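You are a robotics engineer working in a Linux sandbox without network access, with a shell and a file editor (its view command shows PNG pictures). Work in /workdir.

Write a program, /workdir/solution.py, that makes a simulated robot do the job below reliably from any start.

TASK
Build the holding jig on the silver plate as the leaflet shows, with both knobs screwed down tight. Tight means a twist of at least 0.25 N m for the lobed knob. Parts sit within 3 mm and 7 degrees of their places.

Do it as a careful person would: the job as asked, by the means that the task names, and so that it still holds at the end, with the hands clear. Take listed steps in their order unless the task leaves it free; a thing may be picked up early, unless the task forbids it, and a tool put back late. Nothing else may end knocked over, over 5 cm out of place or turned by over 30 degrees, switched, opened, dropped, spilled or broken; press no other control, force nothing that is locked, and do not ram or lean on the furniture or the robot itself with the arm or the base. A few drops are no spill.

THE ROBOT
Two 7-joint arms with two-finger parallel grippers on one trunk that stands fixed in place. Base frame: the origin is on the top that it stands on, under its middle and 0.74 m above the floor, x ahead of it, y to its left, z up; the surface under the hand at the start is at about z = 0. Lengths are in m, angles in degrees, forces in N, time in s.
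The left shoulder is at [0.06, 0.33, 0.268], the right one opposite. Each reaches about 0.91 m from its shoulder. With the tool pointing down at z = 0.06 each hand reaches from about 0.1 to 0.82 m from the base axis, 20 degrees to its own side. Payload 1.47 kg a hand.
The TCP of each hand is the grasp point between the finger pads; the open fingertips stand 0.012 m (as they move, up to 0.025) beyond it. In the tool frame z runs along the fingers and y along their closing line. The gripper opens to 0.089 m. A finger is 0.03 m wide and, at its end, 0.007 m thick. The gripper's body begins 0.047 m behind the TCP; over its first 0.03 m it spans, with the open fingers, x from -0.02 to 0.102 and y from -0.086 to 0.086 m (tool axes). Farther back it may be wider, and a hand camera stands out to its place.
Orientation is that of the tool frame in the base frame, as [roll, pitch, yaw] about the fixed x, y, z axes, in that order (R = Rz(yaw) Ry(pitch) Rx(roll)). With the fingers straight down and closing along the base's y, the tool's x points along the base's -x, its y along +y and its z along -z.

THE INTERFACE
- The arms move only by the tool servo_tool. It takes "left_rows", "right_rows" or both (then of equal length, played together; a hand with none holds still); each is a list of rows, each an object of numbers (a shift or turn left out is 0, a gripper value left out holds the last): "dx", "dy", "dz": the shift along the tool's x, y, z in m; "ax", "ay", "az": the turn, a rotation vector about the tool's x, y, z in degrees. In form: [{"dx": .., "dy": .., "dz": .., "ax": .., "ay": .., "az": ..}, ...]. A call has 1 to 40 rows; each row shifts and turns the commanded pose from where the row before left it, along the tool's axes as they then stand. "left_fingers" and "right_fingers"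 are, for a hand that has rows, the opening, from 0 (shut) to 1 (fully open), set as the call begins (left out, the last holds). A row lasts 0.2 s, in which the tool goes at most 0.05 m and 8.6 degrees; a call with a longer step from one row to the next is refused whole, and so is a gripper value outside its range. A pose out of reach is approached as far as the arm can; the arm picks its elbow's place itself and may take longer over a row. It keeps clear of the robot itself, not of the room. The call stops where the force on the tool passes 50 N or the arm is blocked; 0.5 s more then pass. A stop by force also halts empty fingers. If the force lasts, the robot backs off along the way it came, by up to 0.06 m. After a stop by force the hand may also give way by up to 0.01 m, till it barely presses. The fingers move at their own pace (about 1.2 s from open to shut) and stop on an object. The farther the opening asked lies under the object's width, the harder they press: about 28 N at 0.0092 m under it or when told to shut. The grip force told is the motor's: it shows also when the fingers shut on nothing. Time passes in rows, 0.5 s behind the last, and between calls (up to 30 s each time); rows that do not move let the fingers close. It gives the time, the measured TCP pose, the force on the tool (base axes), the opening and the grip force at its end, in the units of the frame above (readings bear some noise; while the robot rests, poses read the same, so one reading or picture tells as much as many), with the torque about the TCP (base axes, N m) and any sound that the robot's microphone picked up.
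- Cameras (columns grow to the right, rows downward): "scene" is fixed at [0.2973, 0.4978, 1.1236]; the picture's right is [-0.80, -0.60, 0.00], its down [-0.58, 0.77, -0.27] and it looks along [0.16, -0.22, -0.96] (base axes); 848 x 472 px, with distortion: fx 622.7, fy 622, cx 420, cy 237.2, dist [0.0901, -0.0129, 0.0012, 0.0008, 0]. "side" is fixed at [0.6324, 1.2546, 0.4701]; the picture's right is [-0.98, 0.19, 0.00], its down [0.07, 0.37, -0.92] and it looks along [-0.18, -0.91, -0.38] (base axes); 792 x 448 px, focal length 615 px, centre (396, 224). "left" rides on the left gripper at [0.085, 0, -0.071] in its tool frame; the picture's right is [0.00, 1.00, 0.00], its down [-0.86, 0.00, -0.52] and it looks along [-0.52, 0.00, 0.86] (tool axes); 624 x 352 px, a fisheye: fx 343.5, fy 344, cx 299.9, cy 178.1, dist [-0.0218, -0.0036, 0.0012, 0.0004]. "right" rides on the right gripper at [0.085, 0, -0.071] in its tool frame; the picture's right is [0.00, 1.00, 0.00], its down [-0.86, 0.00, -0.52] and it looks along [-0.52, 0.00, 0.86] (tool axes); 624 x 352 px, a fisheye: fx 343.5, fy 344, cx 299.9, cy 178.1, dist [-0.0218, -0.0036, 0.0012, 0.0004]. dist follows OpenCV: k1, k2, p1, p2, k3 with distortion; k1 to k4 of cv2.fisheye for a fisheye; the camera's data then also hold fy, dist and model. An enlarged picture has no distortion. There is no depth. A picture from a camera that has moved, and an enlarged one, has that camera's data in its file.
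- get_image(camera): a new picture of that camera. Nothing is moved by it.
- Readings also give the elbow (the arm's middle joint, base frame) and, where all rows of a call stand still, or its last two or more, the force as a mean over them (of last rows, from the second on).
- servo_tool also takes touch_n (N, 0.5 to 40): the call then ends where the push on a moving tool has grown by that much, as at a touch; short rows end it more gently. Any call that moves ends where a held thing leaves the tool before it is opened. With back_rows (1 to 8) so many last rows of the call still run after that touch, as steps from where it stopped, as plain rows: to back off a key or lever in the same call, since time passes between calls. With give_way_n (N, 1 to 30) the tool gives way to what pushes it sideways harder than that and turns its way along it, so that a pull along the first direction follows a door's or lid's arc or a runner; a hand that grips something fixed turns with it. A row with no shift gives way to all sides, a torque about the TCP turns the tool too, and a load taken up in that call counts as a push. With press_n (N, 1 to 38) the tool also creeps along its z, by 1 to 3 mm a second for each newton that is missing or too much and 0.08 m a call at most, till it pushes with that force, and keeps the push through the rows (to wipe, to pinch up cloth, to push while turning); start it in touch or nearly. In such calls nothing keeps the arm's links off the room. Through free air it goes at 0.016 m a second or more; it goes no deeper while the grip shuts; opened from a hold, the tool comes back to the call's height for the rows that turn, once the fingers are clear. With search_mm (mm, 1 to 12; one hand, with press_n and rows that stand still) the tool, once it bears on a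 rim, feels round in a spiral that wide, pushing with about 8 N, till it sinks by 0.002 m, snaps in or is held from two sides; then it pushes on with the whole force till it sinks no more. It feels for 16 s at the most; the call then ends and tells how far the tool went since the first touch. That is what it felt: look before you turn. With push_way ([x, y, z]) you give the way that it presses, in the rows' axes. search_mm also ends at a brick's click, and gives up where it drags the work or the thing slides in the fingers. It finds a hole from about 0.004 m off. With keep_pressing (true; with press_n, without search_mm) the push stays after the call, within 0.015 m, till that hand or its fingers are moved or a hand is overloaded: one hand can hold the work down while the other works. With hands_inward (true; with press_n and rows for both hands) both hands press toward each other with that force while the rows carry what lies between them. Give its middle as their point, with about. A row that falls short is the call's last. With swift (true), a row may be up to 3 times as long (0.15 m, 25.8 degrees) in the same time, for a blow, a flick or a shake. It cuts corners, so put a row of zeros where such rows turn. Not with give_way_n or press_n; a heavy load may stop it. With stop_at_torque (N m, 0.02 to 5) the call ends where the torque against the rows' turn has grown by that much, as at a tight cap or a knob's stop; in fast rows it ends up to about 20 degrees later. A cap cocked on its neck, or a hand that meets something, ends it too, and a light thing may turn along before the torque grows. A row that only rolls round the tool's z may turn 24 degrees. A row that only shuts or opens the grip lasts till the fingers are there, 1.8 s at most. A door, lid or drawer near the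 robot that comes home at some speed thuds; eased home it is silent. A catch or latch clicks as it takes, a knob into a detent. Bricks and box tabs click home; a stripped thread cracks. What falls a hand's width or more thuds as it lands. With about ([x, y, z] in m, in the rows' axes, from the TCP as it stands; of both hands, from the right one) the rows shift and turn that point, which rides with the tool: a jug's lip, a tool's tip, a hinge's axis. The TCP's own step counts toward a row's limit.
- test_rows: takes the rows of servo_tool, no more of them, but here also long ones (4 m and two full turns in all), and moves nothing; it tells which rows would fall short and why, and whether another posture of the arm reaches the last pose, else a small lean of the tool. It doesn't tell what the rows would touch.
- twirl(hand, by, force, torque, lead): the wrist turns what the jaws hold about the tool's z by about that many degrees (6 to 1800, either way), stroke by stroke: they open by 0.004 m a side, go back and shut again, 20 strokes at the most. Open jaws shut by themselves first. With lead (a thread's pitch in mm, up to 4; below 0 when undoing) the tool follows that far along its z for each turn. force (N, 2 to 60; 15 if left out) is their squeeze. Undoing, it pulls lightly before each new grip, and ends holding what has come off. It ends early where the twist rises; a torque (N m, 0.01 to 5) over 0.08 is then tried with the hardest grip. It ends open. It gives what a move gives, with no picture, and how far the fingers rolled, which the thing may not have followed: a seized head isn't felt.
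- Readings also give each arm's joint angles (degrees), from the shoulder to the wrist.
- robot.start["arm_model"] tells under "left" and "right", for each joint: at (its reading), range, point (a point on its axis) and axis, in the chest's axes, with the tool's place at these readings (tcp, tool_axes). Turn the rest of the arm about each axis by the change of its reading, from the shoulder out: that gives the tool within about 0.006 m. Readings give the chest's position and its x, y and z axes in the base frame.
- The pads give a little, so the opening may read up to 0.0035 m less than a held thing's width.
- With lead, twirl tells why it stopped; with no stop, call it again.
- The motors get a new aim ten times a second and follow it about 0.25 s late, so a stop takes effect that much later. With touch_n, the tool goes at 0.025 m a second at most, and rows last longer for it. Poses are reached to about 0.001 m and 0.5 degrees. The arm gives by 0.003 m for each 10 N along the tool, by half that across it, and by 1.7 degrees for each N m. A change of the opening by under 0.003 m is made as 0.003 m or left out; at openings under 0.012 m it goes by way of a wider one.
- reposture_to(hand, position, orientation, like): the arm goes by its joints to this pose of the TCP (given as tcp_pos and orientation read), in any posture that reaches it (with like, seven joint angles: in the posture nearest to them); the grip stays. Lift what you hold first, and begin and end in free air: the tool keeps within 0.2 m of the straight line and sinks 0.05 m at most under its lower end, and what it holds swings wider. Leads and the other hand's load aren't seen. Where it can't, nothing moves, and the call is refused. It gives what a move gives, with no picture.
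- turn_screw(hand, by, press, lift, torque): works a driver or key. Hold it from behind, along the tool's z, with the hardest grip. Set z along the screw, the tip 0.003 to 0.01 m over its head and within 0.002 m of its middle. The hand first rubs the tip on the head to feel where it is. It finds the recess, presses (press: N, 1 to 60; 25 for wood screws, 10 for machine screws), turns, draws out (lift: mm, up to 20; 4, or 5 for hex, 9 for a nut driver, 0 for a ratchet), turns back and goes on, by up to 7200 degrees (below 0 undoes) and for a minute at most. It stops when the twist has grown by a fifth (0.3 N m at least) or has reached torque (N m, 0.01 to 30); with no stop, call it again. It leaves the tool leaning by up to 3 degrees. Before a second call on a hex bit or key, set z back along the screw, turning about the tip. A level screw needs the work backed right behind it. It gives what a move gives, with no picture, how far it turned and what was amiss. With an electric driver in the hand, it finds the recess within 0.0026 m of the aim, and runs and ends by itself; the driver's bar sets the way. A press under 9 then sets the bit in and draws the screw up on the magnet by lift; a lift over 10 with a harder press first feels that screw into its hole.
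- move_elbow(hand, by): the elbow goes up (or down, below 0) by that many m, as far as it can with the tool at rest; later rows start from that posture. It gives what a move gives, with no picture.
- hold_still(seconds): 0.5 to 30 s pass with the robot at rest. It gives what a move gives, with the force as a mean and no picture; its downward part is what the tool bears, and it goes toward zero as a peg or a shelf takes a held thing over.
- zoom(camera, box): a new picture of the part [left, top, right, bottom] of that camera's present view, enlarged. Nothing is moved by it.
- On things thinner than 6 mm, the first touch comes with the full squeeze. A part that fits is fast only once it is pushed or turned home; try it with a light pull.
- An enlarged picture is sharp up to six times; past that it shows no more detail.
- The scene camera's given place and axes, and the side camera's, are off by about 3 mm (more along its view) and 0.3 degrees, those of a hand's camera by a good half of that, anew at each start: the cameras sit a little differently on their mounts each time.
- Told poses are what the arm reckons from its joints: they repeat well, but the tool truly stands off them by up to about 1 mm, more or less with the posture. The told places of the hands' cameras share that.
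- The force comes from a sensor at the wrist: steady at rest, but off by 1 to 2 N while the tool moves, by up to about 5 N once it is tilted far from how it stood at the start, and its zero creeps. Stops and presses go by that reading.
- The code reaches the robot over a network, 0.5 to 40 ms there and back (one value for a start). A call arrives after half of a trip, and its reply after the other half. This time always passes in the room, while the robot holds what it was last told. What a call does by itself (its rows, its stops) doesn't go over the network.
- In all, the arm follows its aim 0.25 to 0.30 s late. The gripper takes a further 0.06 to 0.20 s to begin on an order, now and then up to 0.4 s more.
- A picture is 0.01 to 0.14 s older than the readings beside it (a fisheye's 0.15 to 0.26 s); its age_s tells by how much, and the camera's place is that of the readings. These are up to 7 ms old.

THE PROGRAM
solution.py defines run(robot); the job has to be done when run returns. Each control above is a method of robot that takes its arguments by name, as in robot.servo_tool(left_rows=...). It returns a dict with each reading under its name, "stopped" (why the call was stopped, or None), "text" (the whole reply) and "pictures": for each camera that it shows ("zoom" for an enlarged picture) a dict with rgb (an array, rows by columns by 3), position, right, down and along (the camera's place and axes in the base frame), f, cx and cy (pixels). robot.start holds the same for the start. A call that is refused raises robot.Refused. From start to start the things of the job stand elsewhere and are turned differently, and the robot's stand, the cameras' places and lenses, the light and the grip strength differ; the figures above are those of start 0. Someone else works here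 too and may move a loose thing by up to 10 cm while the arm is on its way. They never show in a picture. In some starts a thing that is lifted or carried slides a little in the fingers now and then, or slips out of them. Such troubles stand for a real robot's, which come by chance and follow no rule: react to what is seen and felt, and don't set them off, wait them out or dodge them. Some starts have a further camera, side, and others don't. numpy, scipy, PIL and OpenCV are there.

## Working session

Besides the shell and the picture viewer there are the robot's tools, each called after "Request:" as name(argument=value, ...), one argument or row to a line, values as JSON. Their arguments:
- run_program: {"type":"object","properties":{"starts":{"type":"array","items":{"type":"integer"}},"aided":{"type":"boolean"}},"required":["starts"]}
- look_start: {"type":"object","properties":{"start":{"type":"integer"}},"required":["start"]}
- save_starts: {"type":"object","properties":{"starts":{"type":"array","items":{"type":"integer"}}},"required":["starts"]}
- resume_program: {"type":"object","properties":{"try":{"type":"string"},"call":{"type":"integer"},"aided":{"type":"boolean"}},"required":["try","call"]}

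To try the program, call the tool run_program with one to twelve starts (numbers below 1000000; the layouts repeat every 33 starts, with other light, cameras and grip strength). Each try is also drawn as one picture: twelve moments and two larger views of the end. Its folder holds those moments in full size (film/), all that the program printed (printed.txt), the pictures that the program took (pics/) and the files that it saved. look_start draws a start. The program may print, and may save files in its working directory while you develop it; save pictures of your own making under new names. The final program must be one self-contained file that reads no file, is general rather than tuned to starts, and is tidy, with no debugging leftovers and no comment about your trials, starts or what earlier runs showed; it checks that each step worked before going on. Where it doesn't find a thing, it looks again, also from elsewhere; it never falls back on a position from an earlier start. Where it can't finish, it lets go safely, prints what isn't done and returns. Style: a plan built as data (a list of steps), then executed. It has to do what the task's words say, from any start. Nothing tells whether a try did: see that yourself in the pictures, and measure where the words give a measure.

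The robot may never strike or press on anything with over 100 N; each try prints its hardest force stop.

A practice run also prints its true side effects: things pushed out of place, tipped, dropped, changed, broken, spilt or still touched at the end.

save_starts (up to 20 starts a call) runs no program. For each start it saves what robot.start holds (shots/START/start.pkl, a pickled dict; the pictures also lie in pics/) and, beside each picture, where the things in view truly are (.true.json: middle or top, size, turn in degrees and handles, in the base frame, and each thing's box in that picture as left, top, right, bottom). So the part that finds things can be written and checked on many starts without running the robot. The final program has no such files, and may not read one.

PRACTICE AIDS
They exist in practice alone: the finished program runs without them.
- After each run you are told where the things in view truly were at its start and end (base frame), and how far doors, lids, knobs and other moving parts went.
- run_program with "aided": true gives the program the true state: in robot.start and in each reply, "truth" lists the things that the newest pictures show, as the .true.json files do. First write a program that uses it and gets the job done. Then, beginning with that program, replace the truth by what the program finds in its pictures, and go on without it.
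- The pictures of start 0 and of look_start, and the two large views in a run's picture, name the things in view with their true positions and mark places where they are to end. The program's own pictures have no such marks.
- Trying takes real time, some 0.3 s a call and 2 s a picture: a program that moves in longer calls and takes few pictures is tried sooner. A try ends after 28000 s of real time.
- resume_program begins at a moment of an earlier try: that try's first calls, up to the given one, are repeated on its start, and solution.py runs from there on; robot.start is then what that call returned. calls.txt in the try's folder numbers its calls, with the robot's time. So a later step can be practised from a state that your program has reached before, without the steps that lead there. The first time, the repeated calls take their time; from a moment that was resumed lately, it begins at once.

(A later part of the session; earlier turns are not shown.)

```bash
cd /workdir && cat src/h_fitter.py
```

```text
# ---------------------------------------------------------------------------------------------
# Fitting the parts
# ---------------------------------------------------------------------------------------------

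TIGHT = 0.4   # N m, with a margin over the 0.25 that the job asks for
LONGEST_SLIDE = 28  # of a part in the fingers, in millimetres
SEATED = 2.5  # how many millimetres over its seat a part may seem to stand


def on_axis(grasps):
    """Which grasps come straight down the part's own axis."""
    return (np.hypot(*grasps.poses[:, :2, 3].T) < 3 * MM) & (grasps.poses[:, 2, 2] < -0.99)


@dataclass
class Hold:
    """A part between the fingers."""
    part: Part
    grasp: Grasps     # the one that was meant
    pose: np.ndarray  # of the part in the tool frame, as far as it is known
    failures: int = 0
    is_certain: bool = True

    @property
    def width(self):
        return self.grasp.widths[0]

    @property
    def opening(self):
        return self.grasp.openings[0]

    @property
    def leeway(self):
        """How far (millimetres) the part could slide out and yet stay in the fingers."""
        rear = carry(self.pose, self.part.model.corners)[:, 2].min() / MM
        return np.clip(fingertip(self.width) - rear, 10, LONGEST_SLIDE)

    def as_grasp(self):
        """The grasp that was meant, or else the one that has come of it."""
        distance, angle = apart(inverse(self.pose), self.grasp.poses[0])
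        if distance < 1.6 and angle < 2.5:
            return self.grasp
        return replace(self.grasp, poses=inverse(self.pose)[None])


class Fitter:
    """Takes parts from the bench to their seats, by way of the bench where one grasp won't do."""

    def __init__(self, bench):
        self.bench, self.hand = bench, bench.hand
        self.hold = None

    @property
    def held(self):
        return self.hold.part.at(self.hand.pose @ self.hold.pose)

    def fit_part(self, step):
        """Carries out one step of the plan, and starts afresh wherever something goes wrong."""
        bench, part, trouble = self.bench, step.part, "it kept shifting in the fingers"
        for _ in range(24):
            try:
                if bench.placed:
                    return self.finish(step)
                if not self.hold:
                    for _ in range(2):
                        if bench.lost or not bench.stock_of(part):
                            bench.find_lost(part.at(bench.plate.pose @ step.seat))
                    if not bench.stock_of(part):
                        trouble = "it was not found"
                        break
                    self.fetch(step)
                self.deliver(step)
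            except Setback as setback:
                note("SETBACK", part.name, str(setback)[:150])  # DEV
                trouble = setback
                self.recover()
        raise Setback(f"the {step.side} {part.name} could not be seated: {trouble}")

    def recover(self):
        """Notes a part that has left the fingers, and lifts the hand off the work."""
        hand = self.hand
        if self.hold and hand.gap < self.hold.width - 5:
            self.bench.lost, self.hold = self.held, None
        if hand.pose[2, 3] < 0.17:
            with suppress(Setback):
                hand.feel([shifted(hand.pose, 0.02 * UP)], 15)

    def stand_down(self):
        """Lays down whatever is held and takes the hand clear of the work."""
        for _ in range(6):
            with suppress(Setback):
                if not self.hold:
                    return self.bench.park()
                self.lay_down(self.laying(0, self.bench.terrain())[1])
            self.recover()

    # Choosing ----------------------------------------------------------------------------------

    def seatings(self, step, grasps, wanted, terrain):
        """The cost of each grasp (columns) at the seat, for each of the part's twins (rows)."""
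        part, seat = step.part, self.bench.plate.pose @ step.seat
        if part.pitch:
            wanted = wanted & on_axis(grasps)
        goals = [seat @ at(z=part.slack) @ twin for twin in part.twins]
        rise = max(HOVER, (part.entry + LONGEST_SLIDE) * MM)
        return rate_grasps(grasps, goals, terrain, seat[:3, 2], rise, wanted)

    def laying(self, seat_costs, terrain):
        """The cost of going by way of the bench, and the pose in which to let go of the part."""
        part, spot = self.hold.part, self.bench.free_spot(terrain)
        return plan_laying(part, self.hold.as_grasp(), regrasping(part, seat_costs)[1], spot, terrain)

    def best_hold(self, step, thing):
        """The hold on a part that promises the easiest passage to the seat: cost, twin and hold."""
        part, grasps, terrain = thing.part, grasps_of(thing.part), self.bench.terrain(without=thing)
        picks = rate_grasps(grasps, [thing.pose @ twin for twin in part.twins], terrain)
        holding = grasps.costs + picks.min(0)
        costs = holding + self.seatings(step, grasps, np.isfinite(holding), terrain).min(0)
        if costs.min() > holding.min() + 10:
            costs = holding + regrasping(part, self.seatings(step, grasps, True, terrain).min(0))[0]
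        best = costs.argmin()
        hold = Hold(part, grasps[[best]], inverse(grasps.poses[best]))
        return costs[best], part.twins[picks[:, best].argmin()], hold

    def fetch(self, step):
        """Picks up the handiest part of a kind, or first drags it clear if none can be grasped."""
        plate, options = self.bench.plate, []
        for thing in self.bench.stock_of(step.part):
            cost, twin, hold = self.best_hold(step, thing)
            distance = np.linalg.norm(thing.centre - (plate.pose @ step.seat)[:3, 3])
            in_the_way = plate.holds([thing.centre * (1, 1, 0) + 0.009 * UP], -0.01)[0]
            options.append((min(cost, 150) + 5 * distance - 200 * in_the_way, cost, thing, twin, hold))
        _, cost, thing, twin, hold = min(options, key=lambda option: option[0])
        note("choose", thing, cost, "grasp", inverse(hold.pose)[:3, 3] / MM, angle_between(hold.pose[2, :3], -UP), hold.width)  # DEV
        if np.isinf(cost):
            self.drag(thing)
            raise Setback(f"the {step.part.name} lies where it cannot be grasped")
        thing.pose = thing.pose @ twin
        self.pick(thing, hold)

    def deliver(self, step):
        """Takes the held part to its seat, or else lays it down for a better grasp."""
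        hold, terrain = self.hold, self.bench.terrain()
        direct = self.seatings(step, hold.as_grasp(), hold.failures < 4, terrain)
        if direct.min() > 10:
            seat_costs = self.seatings(step, grasps_of(hold.part), True, terrain).min(0)
            cost, goal = self.laying(seat_costs, terrain)
            note("deliver", direct.min(), cost, hold.part.at(goal))  # DEV
            if cost <= direct.min():
                return self.lay_down(goal)
        self.seat(step, step.part.twins[direct.argmin()])

    # Picking up and laying down ----------------------------------------------------------------

    def track(self, thing):
        """Looks at a part that is about to be picked up, and corrects its pose."""
        view = self.hand.look(thing.centre + (thing.model.radius + 10 * MM) * BALL)
        screens = [other for other in self.bench.things_near(thing.centre) if other is not thing]
        poses = [turn("z", angle, thing.centre) @ thing.pose for angle in (0, -6, 6)]
        guess = search(thing.model, [view], poses, offsets_within(9, 0.7), screens, 0.7 * MM)[0][1]
        ties = freedom((3, 3, 0.5), (0.7, 0.7, 5))
        options = [refine(thing.part.at(pose), [view], screens, ties, lookalikes=False)
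                   for pose in (thing.pose, guess)]
        score, found = options[1] if options[1][0] > options[0][0] + 0.03 else options[0]
        note("track", found, score, apart(found.pose, thing.pose))  # DEV
        distance, thing.pose = apart(found.pose, thing.pose)[0], found.pose
        return score > (0.4 if distance < 4 else 0.6)

    def pick(self, thing, hold):
        bench, hand = self.bench, self.hand
        grasp = inverse(hold.pose)
        way = way_out(thing.pose @ grasp, UP)
        bench.travel(shifted(thing.pose @ grasp, HOVER * way), hold.opening)
        is_there = self.track(thing)
        bench.stock.remove(thing)
        bench.lost = thing
        tool = thing.pose @ grasp
        if not is_there:
            bench.shunned.append(tool)
            raise Setback(f"the {thing.part.name} is not where it was")
        hover = shifted(tool, (HOVER - 4 * MM) * way)
        hand.feel([hover, tool], 6)
        offset = inverse(hand.pose) @ tool
        if np.linalg.norm(offset[:3, 3]) < 3 * MM:
            hand.set_fingers(0)
            note("grip", hand.gap, hold.width, offset[:3, 3] / MM, hand.read("force"))  # DEV
            if abs(hand.gap - hold.width) < 3.5:
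                hold.pose = shift(offset[0, 3], 0, offset[2, 3]) @ hold.pose
                self.hold, bench.lost = hold, None
                return hand.follow([shifted(tool, 0.035 * UP)], stride=12 * MM)
            hand.set_fingers(hold.opening)
        bench.shunned.append(tool)
        hand.follow([hover], stride=15 * MM)
        raise Setback(f"the fingers did not close on the {thing.part.name}")

    def drag(self, thing):
        """Draws a part out into the open with the shut fingertips."""
        bench, hand = self.bench, self.hand
        start, end, on_top = plan_drag(thing, bench.terrain(without=thing), bench.overview)
        bench.travel(shifted(start, HOVER * UP), 0)
        bench.stock.remove(thing)
        bench.shunned.append(start)
        bench.lost, pull, idle = thing, (end - start)[:3, 3], hand.read("force")[2]
        hand.feel([shifted(start, 0.055 * UP), shifted(start, -0.008 * on_top * UP)], 2, 3 * MM)
        for _ in range(4 * on_top):
            if hand.read("force")[2] < idle + 4:
                hand.servo(rows_along([hand.pose, shifted(hand.pose, -MM * UP)], MM, False))
        note("drag", on_top, hand.read("force"), pull / MM)  # DEV
        hand.feel([shifted(hand.pose, pull)], 12)
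        thing.pose = shifted(thing.pose, 0.04 * unit(pull))
        note("dragged", hand.read("force"), thing)  # DEV
        hand.feel([shifted(hand.pose, 0.01 * (UP - unit(pull)))], 12)
        self.withdraw(UP)

    def carry_to(self, pose):
        """Carries the held part to a pose."""
        hold = self.hold
        load = carry(hold.pose, hold.part.model.skin[::5])
        load = np.vstack([load, load + (0, 0, hold.leeway * MM)])
        self.bench.travel(pose @ inverse(hold.pose), load=load)
        self.check_grip()

    def check_grip(self):
        if self.hand.gap < self.hold.width - 5:
            raise Setback(f"the {self.hold.part.name} has left the fingers")

    def check_hold(self, view):
        """Measures how the part sits in the fingers; tells whether it has shifted much."""
        hold, tool, expected = self.hold, self.hand.pose, self.held
        plane, pad = tool[:3, ::2].T[:2], (fingertip(hold.width) - 8) * MM * UP
        downward = unit(-plane[:, 2] @ plane)
        offsets = [*offsets_within(7, 7, plane)]
        offsets += [slide * MM * downward + aside * MM * np.cross(downward, tool[:3, 1])
                    for slide in np.arange(14, hold.leeway + 5, 7) for aside in (-7, 0, 7)]
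        poses = [shifted(tool @ turn("y", angle, pad) @ hold.pose, offset)
                 for offset in offsets for angle in (0, -7, 7, -15, 15, -25, 25, -36, 36)]
        guesses = search(expected.model, [view], poses, offsets_within(5, 1, plane),
                         grain=0.8 * MM, keep=6, every=2)
        tight, loose = freedom((0.6, 0.2, 0.6), (0.5, 1, 0.5), tool), freedom((3, 0.2, 3), (0.5, 5, 0.5), tool)
        steady = refine(expected, [view], (), tight, lookalikes=False)
        slid = best_of(refine(hold.part.at(pose), [view], (), loose, WIDE, lookalikes=False)
                       for _, pose in guesses)
        score, found = slid if slid[0] > steady[0] + (0.02 if hold.failures else 0.08) else steady
        note("hold", steady[0], tool[:3, :3].T @ (steady[1].centre - expected.centre) / MM, apart(steady[1].pose, expected.pose)[1], "slid", slid[0], tool[:3, :3].T @ (slid[1].centre - expected.centre) / MM, apart(slid[1].pose, expected.pose)[1])  # DEV
        hold.pose, hold.is_certain = inverse(tool) @ found.pose, score > 0.58
        distance, angle = apart(found.pose, expected.pose)
        return distance > 5 or angle > 6

    def release(self):
        """Opens the fingers; returns the part as it was let go."""
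        thing = self.held
        self.hand.set_fingers(self.hold.opening)
        self.hold = None
        return thing

    def withdraw(self, axis):
        hand = self.hand
        hand.follow([shifted(hand.pose, HOVER * way_out(hand.pose, axis))], stride=20 * MM)

    def lay_down(self, goal):
        hand = self.hand
        self.carry_to(shifted(goal, (self.hold.leeway + 18) * MM * UP))
        if self.check_hold(hand.look(carry(self.held.pose, 1.5 * self.held.model.corners))):
            return
        tool = goal @ inverse(self.hold.pose)
        height = carry(goal, self.hold.part.model.corners)[:, 2].min()
        hand.feel([shifted(tool, 0.025 * UP), shifted(tool, -(height + 3 * MM) * UP)], 3, stride=3 * MM)
        self.check_grip()
        loose = self.release()
        thing = loose.part.at(loose.part.settled(loose.pose))
        distance, angle = apart(thing.pose, loose.pose)
        note("laid", thing, distance, angle)  # DEV
        if distance < 6 and angle < 10:
            self.bench.stock.append(thing)
        else:
            self.bench.lost = thing
        self.withdraw(UP)

    # Seating -----------------------------------------------------------------------------------

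    def sight_seat(self, step, thing):
        """Looks at a seat and a part; gives the view and the jig's things as they appear in it."""
        place = (self.bench.plate.pose @ step.seat)[:3, 3]
        corners = carry(thing.pose, thing.model.corners)
        view = self.hand.look(np.vstack([corners, place + 0.045 * AROUND]))
        return view, self.bench.jig_seen_in(view, place, [thing])

    def seat(self, step, twin):
        """Lowers the held part into its seat by feel, and lets go of it there."""
        hand, hold, part = self.hand, self.hold, step.part
        self.carry_to(self.bench.plate.pose @ step.seat @ at(z=part.entry + hold.leeway + 8) @ twin)
        view, jig = self.sight_seat(step, self.held)
        if self.check_hold(view):
            return
        seat = jig[0].pose @ step.seat
        inward = -seat[:3, 2]

        def tool_at(height):
            return seat @ at(z=height) @ twin @ inverse(hold.pose)

        def height():
            self.check_grip()
            return (inverse(seat) @ self.held.pose @ inverse(twin))[2, 3] / MM

        hand.feel([tool_at(part.entry + 15), tool_at(part.slack - 2.5)], 5, stride=(3 + part.entry / 50) * MM)
        note("felt", height())  # DEV
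        stalls = 0
        while stalls < 2 and height() > part.slack + 1.8:
            before = height()
            hand.press(inward, 12, **({"search_mm": 3} if stalls else {}))
            stalls = stalls + 1 if height() > before - 1.5 else 0
            note("pushed", stalls, height(), hand.read("force"), (inverse(seat) @ self.held.pose)[:2, 3] / MM)  # DEV
        if height() > part.slack + 2.5:
            hold.failures += 1 if hold.is_certain else 4
            hand.follow([tool_at(max(part.entry, height()) + 15)], stride=10 * MM)
            if hold.failures % 2 == 0 and part.lookalikes:
                hold.pose = hold.pose @ part.lookalikes[0]
            raise Setback(f"the {part.name} would not go in")
        if part.pitch:
            hand.press(inward, 4, [{"az": 15}] * int(min(8, (hand.joints[6] + 168) / 15)))
        elif not part.slack:
            hand.press(inward, 10)
        note("pressed", height(), hand.read("force"))  # DEV
        self.bench.placed = self.release()
        self.withdraw(-inward)

    def finish(self, step):
        """Checks by eye that a part is in its seat, and screws it down if it has a thread."""
        bench, part = self.bench, step.part
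        height = self.measure(step)
        if part.pitch and height < np.inf:
            self.screw(step, height + 4)
            height = self.measure(step)
            if SEATED < height < np.inf:
                self.screw(step, -2 * part.pitch)
                raise Setback(f"the {part.name} jammed on its thread")
        thing, bench.placed = bench.placed, None
        if height > SEATED:
            bench.lost = thing
            raise Setback(f"the {part.name} is not in its seat")
        bench.built.append((part, step.seat))

    def measure(self, step):
        """How high a part stands over its seat; infinite if it is not seen there from any side."""
        bench, part = self.bench, step.part
        expected, views = part.at(bench.plate.pose @ step.seat), []
        while len(views) < 3:
            if views:
                bench.face(expected.centre, (0.17, 0.21), (30, 42, 55), views)
            view, jig = self.sight_seat(step, expected)
            views.append(view)
            seat = jig[0].pose @ step.seat
            poses = [seat @ turn("z", angle) for angle in range(0, 60 if part.pitch else 1, 6)]
            heights = np.arange(0, part.entry + 3, 0.7)[:, None] * MM * seat[:3, 2]
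            ties = freedom((0.7, 0.7, 1), (0.7, 0.7, 4), seat)
            home, high = (refine(part.at(search(part.model, [view], poses, some, jig, 0.7 * MM)[0][1]),
                                 [view], jig, ties, lookalikes=False) for some in (heights[:2], heights))
            score, thing = high if high[0] > home[0] + 0.05 else home
            offset = (inverse(seat) @ thing.pose)[:3, 3] / MM
            note("measure", score, offset, apart(seat, thing.pose)[1], high[0])  # DEV
            if score > 0.45 and np.hypot(*offset[:2]) < 3:
                bench.placed = thing
                if offset[2] < SEATED or part.pitch or len(views) > 1:
                    return offset[2]
        return np.inf

    def screw(self, step, travel):
        """Turns a knob on its stud till it is tight, or back by a way given below zero."""
        bench, hand, part = self.bench, self.hand, step.part
        grasps, knob = grasps_of(part), bench.placed
        poses = [shifted(flattened(knob.pose), knob.pose[2, 3] * UP) @ twin for twin in part.twins]
        wanted = on_axis(grasps) & (grasps.poses[:, 2, 3] > 30 * MM)
        costs = grasps.costs + rate_grasps(grasps, poses, bench.terrain(without=knob), wanted=wanted)
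        if np.isinf(costs.min()):
            raise Setback(f"the {part.name} cannot be reached from above")
        row, column = np.unravel_index(costs.argmin(), costs.shape)
        tool, opening = poses[row] @ grasps.poses[column], grasps.openings[column]
        bench.travel(shifted(tool, 0.04 * UP), opening)
        hand.feel([shifted(tool, 0.035 * UP), tool], 6)
        if apart(hand.pose, tool)[0] > 3:
            raise Setback(f"the fingers did not get round the {part.name}")
        stopped = None
        for _ in range(6):
            left = travel - (tool[2, 3] - hand.pose[2, 3]) / MM
            degrees = float(np.clip(360 * left / part.pitch, -1800, 1800))
            if stopped or degrees * np.sign(travel) < 180:
                break
            stopped = hand.call("twirl", hand=hand.side, by=degrees, torque=TIGHT if travel > 0 else 1.0,
                                lead=float(np.copysign(part.pitch, travel)))
            note("twirl", degrees, stopped, (tool[2, 3] - hand.pose[2, 3]) / MM)  # DEV
        hand.set_fingers(max(opening, hand.gap))
        self.withdraw(UP)
        if travel > 0 and "torque" not in (stopped or ""):
            raise Setback(f"the {part.name} has not come tight")


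# ---------------------------------------------------------------------------------------------
# The plan
# ---------------------------------------------------------------------------------------------

@dataclass(eq=False)
class Step:
    part: Part
    side: str
    seat: np.ndarray  # in the plate's frame


def pair(part, x, y, z, pose=np.eye(4), mirrored=False):
    """The two steps that fit a part on the left and on the right of the plate."""
    return [Step(part, "left", at(-x, y, z) @ pose),
            Step(part, "right", at(x, y, z) @ (HALF_TURN if mirrored else np.eye(4)) @ pose)]


PLAN = [
    *pair(POST, 44, 71, 18),
    *pair(RISER, 44, 18, 17.5),
    *pair(CELL, 44, 18, 48.5),
    *pair(PAD, 44, 18, 63.5),
    *pair(HOLDER, 44, -57, 18),
    *pair(PROBE, 44, -57, 18, HOLDER_MOUTH @ at(z=-21)),
    *pair(TOWER, 100, 18, 18, mirrored=True),
    *pair(ARM, 100, 18, 90, mirrored=True),
    *pair(WASHER, 100, 18, 102),
    *pair(KNOB, 100, 18, 108.5),
]


def run(robot):
    bench = Bench(robot, [step.part for step in PLAN])
    fitter = Fitter(bench)
    steps = list(PLAN)
    try:
        bench.stow_right_arm()
        bench.survey()
        while steps:
            fitter.fit_part(steps[0])
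            steps.pop(0)
    except Setback as setback:
        print(f"Stopped: {setback}.")
        print("Not done:", ", ".join(f"{step.side} {step.part.name}" for step in steps))
    fitter.stand_down()
```

```bash
cd /workdir && cat src/a_geometry.py src/b_models.py
```

```text
"""Builds the holding jig on the silver plate, in the order of the leaflet.

Every thing on the bench has a small solid model.  Models are fitted to the edges in the hand
camera's pictures, grasps and paths are checked against a height map made of the same models,
and parts are seated by feel.  The left arm does the work; the right arm keeps out of its way.
"""
from contextlib import suppress
from dataclasses import dataclass, replace
from functools import cache, cached_property, lru_cache
from itertools import product

import cv2
import numpy as np
from scipy.ndimage import maximum_filter1d
from scipy.optimize import least_squares
from scipy.spatial import ConvexHull, KDTree
from scipy.spatial.transform import Rotation

MM = 0.001
UP = np.array([0.0, 0.0, 1.0])


class Setback(Exception):
    """A step did not work out and may be tried again."""


# ---------------------------------------------------------------------------------------------
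# Poses (4 x 4 matrices) and solid models
# ---------------------------------------------------------------------------------------------

def best_of(options):
    """Of tuples that begin with a score, the one with the highest."""
    return max(options, key=lambda option: option[0])


def cheapest(options):
    """Of tuples that begin with a cost, the one with the lowest."""
    return min(options, key=lambda option: option[0])


def shift(x=0.0, y=0.0, z=0.0):
    pose = np.eye(4)
    pose[:3, 3] = x, y, z
    return pose


def at(x=0.0, y=0.0, z=0.0):
    """A shift given in millimetres."""
    return shift(x * MM, y * MM, z * MM)


def spin(rotation_vector):
    pose = np.eye(4)
    pose[:3, :3] = cv2.Rodrigues(np.asarray(rotation_vector, float))[0]
    return pose


def turn(axis, degrees, about=np.zeros(3)):
    rotation = spin(np.eye(3)["xyz".index(axis)] * np.radians(degrees))
    rotation[:3, 3] = about - rotation[:3, :3] @ about
    return rotation


def inverse(pose):
    result = np.eye(4)
    result[:3, :3] = pose[:3, :3].T
    result[:3, 3] = -pose[:3, :3].T @ pose[:3, 3]
    return result


def carry(pose, points):
    return np.asarray(points) @ pose[:3, :3].T + pose[:3, 3]


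def unit(vectors):
    vectors = np.asarray(vectors, float)
    return vectors / (np.linalg.norm(vectors, axis=-1, keepdims=True) + 1e-12)


def angle_between(a, b):
    return np.degrees(np.arccos(np.clip(unit(a) @ unit(b), -1.0, 1.0)))


def rotation_onto(a, b):
    """The least rotation vector (radians) that turns direction a into direction b."""
    return Rotation.align_vectors([b], [a])[0].as_rotvec()


def rotation_between(a, b):
    """Rotation vector (radians, in a's axes) that turns pose a into pose b."""
    return Rotation.from_matrix(a[:3, :3].T @ b[:3, :3]).as_rotvec()


def apart(a, b):
    """The distance (millimetres) and the angle (degrees) between two poses."""
    return (np.linalg.norm(a[:3, 3] - b[:3, 3]) / MM,
            np.degrees(np.linalg.norm(rotation_between(a, b))))


def blend(a, b, share):
    return shift(*share * (b[:3, 3] - a[:3, 3])) @ a @ spin(share * rotation_between(a, b))


def flattened(pose):
    """A pose set level on the bench."""
    return shift(*pose[:2, 3]) @ turn("z", np.degrees(np.arctan2(pose[1, 0], pose[0, 0])))


def nudge(pose, pivot, step):
    """The pose shifted by step[:3] and turned by step[3:] about a point."""
    return shift(*(pivot + step[:3])) @ spin(step[3:]) @ shift(*-pivot) @ pose


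def spread(starts, ends, spacing):
    """Points along line segments, and for each point the index of its segment."""
    counts = np.maximum(1, np.round(np.linalg.norm(ends - starts, axis=1) / spacing)).astype(int)
    index = np.repeat(np.arange(len(starts)), counts)
    along = (np.arange(len(index)) - (np.cumsum(counts) - counts)[index] + 0.5) / counts[index]
    return starts[index] + along[:, None] * (ends - starts)[index], index


class Solid:
    """A nearly convex body, skinned over a stack of rings that are given in millimetres."""

    def __init__(self, rings, colour, pose=np.eye(4)):
        self.rings = carry(pose, np.asarray(rings, float) * MM)
        self.colour = colour
        self.corners = self.rings.reshape(-1, 3)
        hull = ConvexHull(self.corners)
        self.planes = np.unique(hull.equations.round(6), axis=0)
        self.volume = hull.volume
        self.centre = (self.corners.min(0) + self.corners.max(0)) / 2
        self.radius = np.linalg.norm(self.corners - self.centre, axis=1).max()

    def segments(self):
        """The mesh's edges: starts, ends, and the normals of the faces on either side."""
        rings, middle = self.rings, self.corners.mean(0)
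        ahead = np.roll(rings, -1, axis=1)
        sides = unit(np.cross(ahead[1:] - rings[:-1], rings[1:] - ahead[:-1]))
        sides *= np.sign(np.sum(sides * (rings[1:] - middle), axis=-1, keepdims=True))
        cap = unit(np.cross(rings[0], ahead[0]).sum(0))
        cap = np.broadcast_to(cap * np.sign(cap @ (rings[0].mean(0) - middle)), rings[:1].shape)
        faces = np.concatenate([cap, sides, -cap])
        pairs = ((rings, rings[:-1]), (ahead, rings[1:]), (faces[:-1], sides),
                 (faces[1:], np.roll(sides, 1, axis=1)))
        return [np.concatenate(pair).reshape(-1, 3) for pair in pairs]

    def skin(self, spacing):
        """Points all over the surface."""
        rings = self.rings
        stack = np.concatenate([rings[:1] * 0 + rings[0].mean(0), rings,
                                rings[:1] * 0 + rings[-1].mean(0)])
        loops = []
        for a, b in zip(stack[:-1], stack[1:]):
            count = int(np.linalg.norm(b - a, axis=1).max() / spacing) + 2
            loops.extend(np.linspace(a, b, count))
        loops = np.array(loops)
        points = spread(loops.reshape(-1, 3), np.roll(loops, -1, axis=1).reshape(-1, 3), spacing)[0]
        points = np.vstack([self.corners, points])
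        return points[np.unique(np.round(points / (0.7 * spacing)), axis=0, return_index=True)[1]]

    def crossed(self, origins, rays, first=0.0, last=1.0):
        """Which of the lines origin + t * ray run through the solid for first < t < last."""
        depth = origins @ self.planes[:, :3].T + self.planes[:, 3] + 0.2 * MM
        rate = rays @ self.planes[:, :3].T
        t = -depth / np.where(np.abs(rate) < 1e-12, 1e-12, rate)
        enter = np.where(rate <= -1e-12, t, first).max(1, initial=first)
        leave = np.where(rate > -1e-12, t, last).min(1, initial=last)
        return enter < leave


def circle(radius, z, count=32):
    angles = np.arange(count) * 2 * np.pi / count
    return np.c_[radius * np.cos(angles), radius * np.sin(angles), np.full(count, float(z))]


def rod(radius, low, high, colour, chamfers=(0, 0), pose=np.eye(4)):
    """A cylinder along z, with chamfers at its lower and upper end."""
    below, above = chamfers
    profile = [(radius - below, low), (radius, low + below), (radius, high - above),
               (radius - above, high)]
    count = 32 if radius > 4.5 else 16
    return Solid([circle(r, z, count) for r, z in dict.fromkeys(profile)], colour, pose)


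def slab(outline, low, high, colour, pose=np.eye(4)):
    """A polygon in the xy plane, drawn out from one height to another."""
    return Solid([[(x, y, z) for x, y in outline] for z in (low, high)], colour, pose)


def block(xs, ys, zs, colour, pose=np.eye(4), corner=0):
    """A box whose upright edges may be rounded."""
    arc = np.linspace(0, 90, 5 if corner else 1)
    centres = [(xs[1] - corner, ys[1] - corner), (xs[0] + corner, ys[1] - corner),
               (xs[0] + corner, ys[0] + corner), (xs[1] - corner, ys[0] + corner)]
    outline = [(x + corner * np.cos(a), y + corner * np.sin(a))
               for i, (x, y) in enumerate(centres) for a in np.radians(90 * i + arc)]
    return slab(outline, *zs, colour, pose)


def dowel(x):
    """A steel pin under a part's foot."""
    return rod(3, -11, 0, "metal", (1.5, 0), at(x))


def bore(radius, chamfer, pose):
    """The rims of a hole that opens along the z axis of a pose."""
    rims = [circle(radius + chamfer, 0), circle(radius, -chamfer)]
    return [(carry(pose, rim * MM), pose[:3, 2]) for rim in rims[:2 if chamfer else 1]]


class Model:
    """Solids and hole rims, with points along their edges for matching to pictures."""

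    def __init__(self, solids, rims=(), spacing=1.5 * MM):
        self.solids, self.rims = solids, rims
        self.corners = np.vstack([solid.corners for solid in solids])
        self.centre = (self.corners.min(0) + self.corners.max(0)) / 2
        self.radius = np.linalg.norm(self.corners - self.centre, axis=1).max()
        self.small = self.radius < 60 * MM
        groups = [solid.segments() for solid in solids]
        groups += [[rim, np.roll(rim, -1, axis=0)] + [np.tile(normal, (len(rim), 1))] * 2
                   for rim, normal in rims]
        owner = np.concatenate([np.full(len(group[0]), i) for i, group in enumerate(groups)])
        starts, ends, left, right = (np.vstack(column) for column in zip(*groups))
        self.points, index = spread(starts, ends, spacing)
        self.seg = (index, starts, ends)  # DEV
        self.tangents = unit(ends - starts)[index]
        self.left, self.right, self.owner = left[index], right[index], owner[index]
        self.is_rim = self.owner >= len(solids)
        self.is_crease = np.sum(self.left * self.right, axis=1) < np.cos(np.radians(28))
        length = np.linalg.norm(ends - starts, axis=1) / np.bincount(index)
        self.share = np.minimum(length[index] / spacing, 1.0)

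    @cached_property
    def skin(self):
        return np.vstack([solid.skin(3 * MM) for solid in self.solids])

    def hides(self, points, rays, first=0.0, last=1.0, owner=None):
        """Which lines of sight (in the model's frame) the solids block, but for a point's own."""
        hidden = np.zeros(len(points), bool)
        directions = unit(rays)
        for i, solid in enumerate(self.solids):
            near = np.linalg.norm(np.cross(solid.centre - points, directions), axis=1) < solid.radius
            near &= ~hidden if owner is None else ~hidden & (owner != i)
            if near.any():
                hidden[near] = solid.crossed(points[near], rays[near], first, last)
        return hidden


def assembly(members):
    """One model made of several, each given with its pose."""
    solids = [Solid(solid.rings / MM, solid.colour, pose)
              for model, pose in members for solid in model.solids]
    rims = [(carry(pose, rim), pose[:3, :3] @ normal)
            for model, pose in members for rim, normal in model.rims]
    return Model(solids, rims, 2.5 * MM)


@dataclass(eq=False)
class Thing:
    """A model at a pose in the base frame; for a part of the jig, also its kind."""
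    model: Model
    pose: np.ndarray
    part: "Part" = None

    @property
    def centre(self):
        return carry(self.pose, self.model.centre)

    def hides(self, points, eye):
        back = inverse(self.pose)
        points = carry(back, points)
        return self.model.hides(points, carry(back, eye) - points)

    def holds(self, points, depth):
        """Which points lie at least so deep within the thing."""
        points = carry(inverse(self.pose), points)
        return np.any([(points @ solid.planes[:, :3].T + solid.planes[:, 3]).max(1) < -depth
                       for solid in self.model.solids], axis=0)


# ---------------------------------------------------------------------------------------------
# The things of the job (all sizes in millimetres)
# ---------------------------------------------------------------------------------------------

UNDERSIDE = turn("x", 180)
HALF_TURN = turn("z", 180)
ROUND = [turn("z", angle) for angle in range(0, 360, 15)]


@dataclass(eq=False)
class Part:
    """A kind of part.  Its origin lies at its foot, and it goes in against its z axis."""
    name: str
    model: Model
    nest: np.ndarray    # its pose in a parts tray
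    entry: float        # how far above its seat it first meets what takes it
    grips: list         # (solid, frame): that solid can be held along the y axis of that frame
    twins: tuple = (np.eye(4),)  # the motions that leave it looking the same
    slack: float = 0.0  # how far above its seat it is let go, to slide home by itself
    lookalikes: tuple = ()  # the motions that leave it looking nearly the same
    pitch: float = 0.0  # of its thread, if it is screwed on

    def at(self, pose):
        return Thing(self.model, pose, self)

    @cached_property
    def centre_of_mass(self):
        solids = self.model.solids
        masses = [solid.volume * (2.5 if solid.colour == "metal" else 1) for solid in solids]
        return np.average([solid.corners.mean(0) for solid in solids], 0, masses)

    @cached_property
    def hull(self):
        """The corners on which it can lie, measured from its centre of mass."""
        return self.model.corners[ConvexHull(self.model.corners).vertices] - self.centre_of_mass

    @cached_property
    def rests(self):
        """The ways it can lie on a level surface: for each, the upward direction in every twin."""
        planes = np.unique(ConvexHull(self.hull).equations.round(5), axis=0)
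        rests = []
        for plane in planes[np.argsort(-planes[:, 3])]:
            up = -plane[:3]
            stands = (planes[:, :3] @ (up * plane[3]) + planes[:, 3]).max() < 0.05 * MM
            if stands and all(angle_between(others, up).min() > 12 for others in rests):
                rests.append(np.array(self.twins)[:, :3, :3] @ up)
        return np.array(rests)

    @cached_property
    def basins(self):
        """Upward directions all round, and the rest into which it topples from each."""
        count = np.arange(4000) + 0.5
        z, longitude = count / 2000 - 1, count * np.pi * (1 + 5 ** 0.5)
        tree = KDTree(np.c_[np.c_[np.cos(longitude), np.sin(longitude)] * np.sqrt(1 - z * z)[:, None], z])
        near = tree.query(tree.data, 12)[1]
        lower = near[range(len(near)), (tree.data @ self.hull.T).min(1)[near].argmax(1)]
        for _ in range(8):
            lower = lower[lower]
        return tree, (self.rests @ tree.data[lower].T).max(1).argmax(0)

    def topple(self, ups):
        """The rests into which it settles from upward directions, and what then points up."""
        tree, rests = self.basins
        rests = rests[tree.query(ups)[1]]
        twins = np.einsum("...ti,...i->...t", self.rests[rests], ups).argmax(-1)
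        return rests, self.rests[rests, twins]

    def settled(self, pose):
        """The pose in which it comes to lie when it is let go just over the bench."""
        up = pose[:3, :3] @ self.topple(pose[2, :3])[1]
        corners = carry(pose, self.model.corners)
        pose = nudge(pose, corners[corners[:, 2].argmin()], np.r_[0, 0, 0, rotation_onto(up, UP)])
        return shift(z=-carry(pose, self.model.corners)[:, 2].min()) @ pose


def laid(model, axes):
    """The pose with these axes in which a model touches z = 0, its middle over the origin."""
    pose = np.eye(4)
    pose[:3, :3] = axes
    pose[:3, 3] = -(axes @ model.centre)
    pose[2, 3] = -(model.corners @ axes[2]).min()
    return pose


def across(frames, solid=0):
    return [(solid, frame) for frame in frames]


def lobes(z, inset):
    angles = np.arange(48) * np.pi / 24
    ring = circle(1, z, 48)
    ring[:, :2] *= (17.5 - inset + 1.37 * np.cos(6 * angles))[:, None]
    return ring


HOLDER_BLOCK = at(0, -5.1, 12.1) @ turn("x", -20)
HOLDER_MOUTH = HOLDER_BLOCK @ at(z=26.2)

POST = Part(
    "stop post",
    Model([rod(7.5, 0, 62, "pale", (1.5, 1.5)), rod(4, -11.7, 0, "metal", (1.5, 0))]),
    nest=at(123, 0, 22.4), entry=12, grips=across(ROUND[:1]), twins=ROUND)
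RISER = Part(
    "riser block",
    Model([block((-18, 18), (-18, 18), (0, 30), "blue"), dowel(-11), dowel(11)],
          bore(6.4, 1.2, at(z=30))),
    nest=at(100, 64, 22.4), entry=11, grips=across(ROUND[::6]), twins=ROUND[::12],
    lookalikes=ROUND[6:7])
CELL = Part(
    "load cell",
    Model([rod(16, 0, 5, "metal", (1.1, 0)), rod(16, 5, 10, "metal"),
           rod(16, 10, 15, "metal", (0, 1.1)), rod(5, 15, 22, "metal", (0, 1.5)),
           rod(6, -9, 0, "metal", (1.5, 0))]),
    nest=at(0, 0, 22.4), entry=9, grips=across(ROUND[:1]), twins=ROUND)
PAD = Part(
    "rest pad",
    Model([rod(20, 0, 13, "black", (0, 1.5))], bore(5.4, 1.5, UNDERSIDE)),
    nest=at(96, -64, 22.4), entry=7, grips=across(ROUND[:1]), twins=ROUND)
HOLDER = Part(
    "probe holder",
    Model([block((-14.9, 14.9), (-14, 14), (0, 26.2), "blue", HOLDER_BLOCK),
           block((-18, 18), (-20.1, 17.9), (0, 6.8), "blue"),
           slab([(6.8, -18.1), (6.8, 8), (16.8, -18.1)], -14.5, 14.5, "blue", turn("y", -90)),
           dowel(-11), dowel(11)], bore(9.5, 1.7, HOLDER_MOUTH)),
    nest=at(12, 66, 22.4), entry=11,
    grips=across(HOLDER_BLOCK @ ROUND[::6]) + across(ROUND[::6], solid=1))
PROBE = Part(
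    "touch probe",
    Model([rod(9, 0, 53, "blue", (1.8, 0)), rod(8, 53, 64, "metal", (0, 1)),
           rod(4, 64, 74, "metal", (0, 2))]),
    nest=at(63, 0, 4.4), entry=20, grips=across(ROUND[:1]), twins=ROUND)
TOWER = Part(
    "clamp tower",
    Model([block((-24.1, 11.9), (-15, 15), (0, 72), "blue"), dowel(-15),
           rod(2.5, 72, 80.8, "metal", (0, 1), at(-15))],
          bore(4.5, 1.7, at(z=72)) + bore(4.5, 1.7, UNDERSIDE)),
    nest=at(-72, 66, 22.4), entry=102, grips=across(ROUND[::6]))
ARM = Part(
    "clamp arm",
    Model([block((-22.3, 46.4), (-8.9, 8.9), (0, 12), "metal", corner=2.5),
           rod(5, -6, 0, "blue", (1.1, 0), at(39.7))],
          [rim for face in (at(z=12), UNDERSIDE)
           for rim in bore(4.7, 1, face) + bore(2.9, 1, at(-15) @ face)]),
    nest=at(-98, 0, 29.4), entry=30,
    grips=across(ROUND[::6] + [turn("x", 90), turn("x", -90)]))
WASHER = Part(
    "brass washer",
    Model([rod(11.5, 0, 6, "metal", (0.5, 0.5))],
          bore(4.5, 1, at(z=6)) + bore(4.5, 1, UNDERSIDE), spacing=MM),
    nest=at(-80, -64, 29.4), entry=18, grips=across(ROUND[:1]),
    twins=ROUND + [twin @ at(z=6) @ UNDERSIDE for twin in ROUND], slack=3)
KNOB = Part(
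    "lobed knob",
    Model([Solid([lobes(9, 1.9), lobes(10.9, 0), lobes(19.8, 0), lobes(21.7, 1.9)], "black"),
           rod(8.75, 0, 9, "black")]),
    nest=at(8, -64, 22.4) @ turn("z", 30), entry=12, grips=across(ROUND[2:3]), twins=ROUND[::4],
    slack=8, pitch=1.25)
PARTS = [POST, RISER, CELL, PAD, HOLDER, PROBE, TOWER, ARM, WASHER, KNOB]

PLATE_HOLES = [(44, 71, 5), (33, 18, 4), (55, 18, 4), (115, 18, 4), (33, -57, 4), (55, -57, 4)]
PLATE = Model(
    [block((-135, 135), (-85, 85), (0, 18), "pale")]
    + [rod(4, 18, 120, "metal", (0, 1.5), at(x, 18)) for x in (-100, 100)],
    [rim for x, y, radius in PLATE_HOLES for side in (-1, 1)
     for rim in bore(radius, 0, at(side * x, y, 18))], spacing=2.5 * MM)
TRAY_HOLES = [(1, 66, 3.7), (23, 66, 3.7), (89, 64, 3.7), (111, 64, 3.7), (0, 0, 6.7)]
TRAY = Model([block((-126.6, 143.1), (-92, 91.7), (0, 22.4), "green", corner=4)],
             [rim for x, y, radius in TRAY_HOLES for rim in bore(radius, 0, at(x, y, 22.4))],
             spacing=3 * MM)
LEAFLET = Model([block((-208, 208), (-154, 154), (-4, 0), "pale", turn("x", 60) @ at(y=154))],
                spacing=8 * MM)
LEAFLET_AND_WALL = Model([block((-218, 218), (0, 320), (-4, 10), "pale", turn("x", 60)),
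                          block((-1000, 1000), (135, 600), (0, 950), "pale")], spacing=1)
ROBOT = Model([rod(64, 0, 88, "pale"), block((-125, 84), (-32, 32), (85, 116), "black"),
               block((-140, 24), (-24, 24), (116, 400), "black")]
              + [rod(70, 0, 350, "pale", pose=at(60, y)) for y in (-330, 330)], spacing=1)
UNKNOWN = Model([rod(36, 0, 55, "pale")], spacing=1)

FULL_OPENING = 88.8
HAND_BODY = [block((-21, 21), (-53, 53), (-75, -47), "pale"),
             block((-56, 30), (-53, 53), (-120, -75), "pale"),
             block((72, 110), (-15, 15), (-100, -60), "black")]
HAND_CAMERA = at(85, 0, -71) @ turn("y", -31.1) @ turn("z", 90)


def fingertip(opening):
    """How far the fingertips stand beyond the TCP; the fingers swing out on links."""
    return np.sqrt(55 ** 2 - (35.465 - (FULL_OPENING - opening) / 2) ** 2) - 30


@cache
def fingers(opening):
    """The fingers and their links in the tool frame."""
    tip, half = fingertip(opening), opening / 2
    pad = [(tip - 39, -15.5), (tip - 4, -15.5), (tip - 1.2, -14.3), (tip, -11.5),
           (tip, 11.5), (tip - 1.2, 14.3), (tip - 4, 15.5), (tip - 39, 15.5)]
    knuckle = min(half + 52, 86)
    link = [(tip - 38, half + 4), (tip - 39, half + 19), (tip - 54, half + 35),
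            (tip - 64, knuckle), (-85, knuckle), (-85, 10), (tip - 60, half - 4)]
    solids = []
    for side in (np.eye(4), HALF_TURN):
        across = side @ turn("y", -90)
        solids += [slab(pad, half, half + 6.6, "black", across @ turn("x", -90)),
                   block((-9.5, 9.5), (half + 6, half + 13.7), (tip - 48, tip - 8), "black", side),
                   slab(link, -14, 14, "black", across)]
    return Model(solids, spacing=1)


@cache
def hand_points(*openings):
    """Points on the hand and wrist, in the tool frame, for keeping them clear of things."""
    pads = [solid for opening in openings for solid in fingers(opening).solids[::3]]
    others = HAND_BODY + [solid for solid in fingers(max(openings)).solids if solid not in pads]
    points = [solid.skin(6 * MM) for solid in pads] + [solid.skin(7.5 * MM) for solid in others]
    return np.vstack(points + [circle(66, z, 16) * MM for z in (-200, -250, -300)])
```

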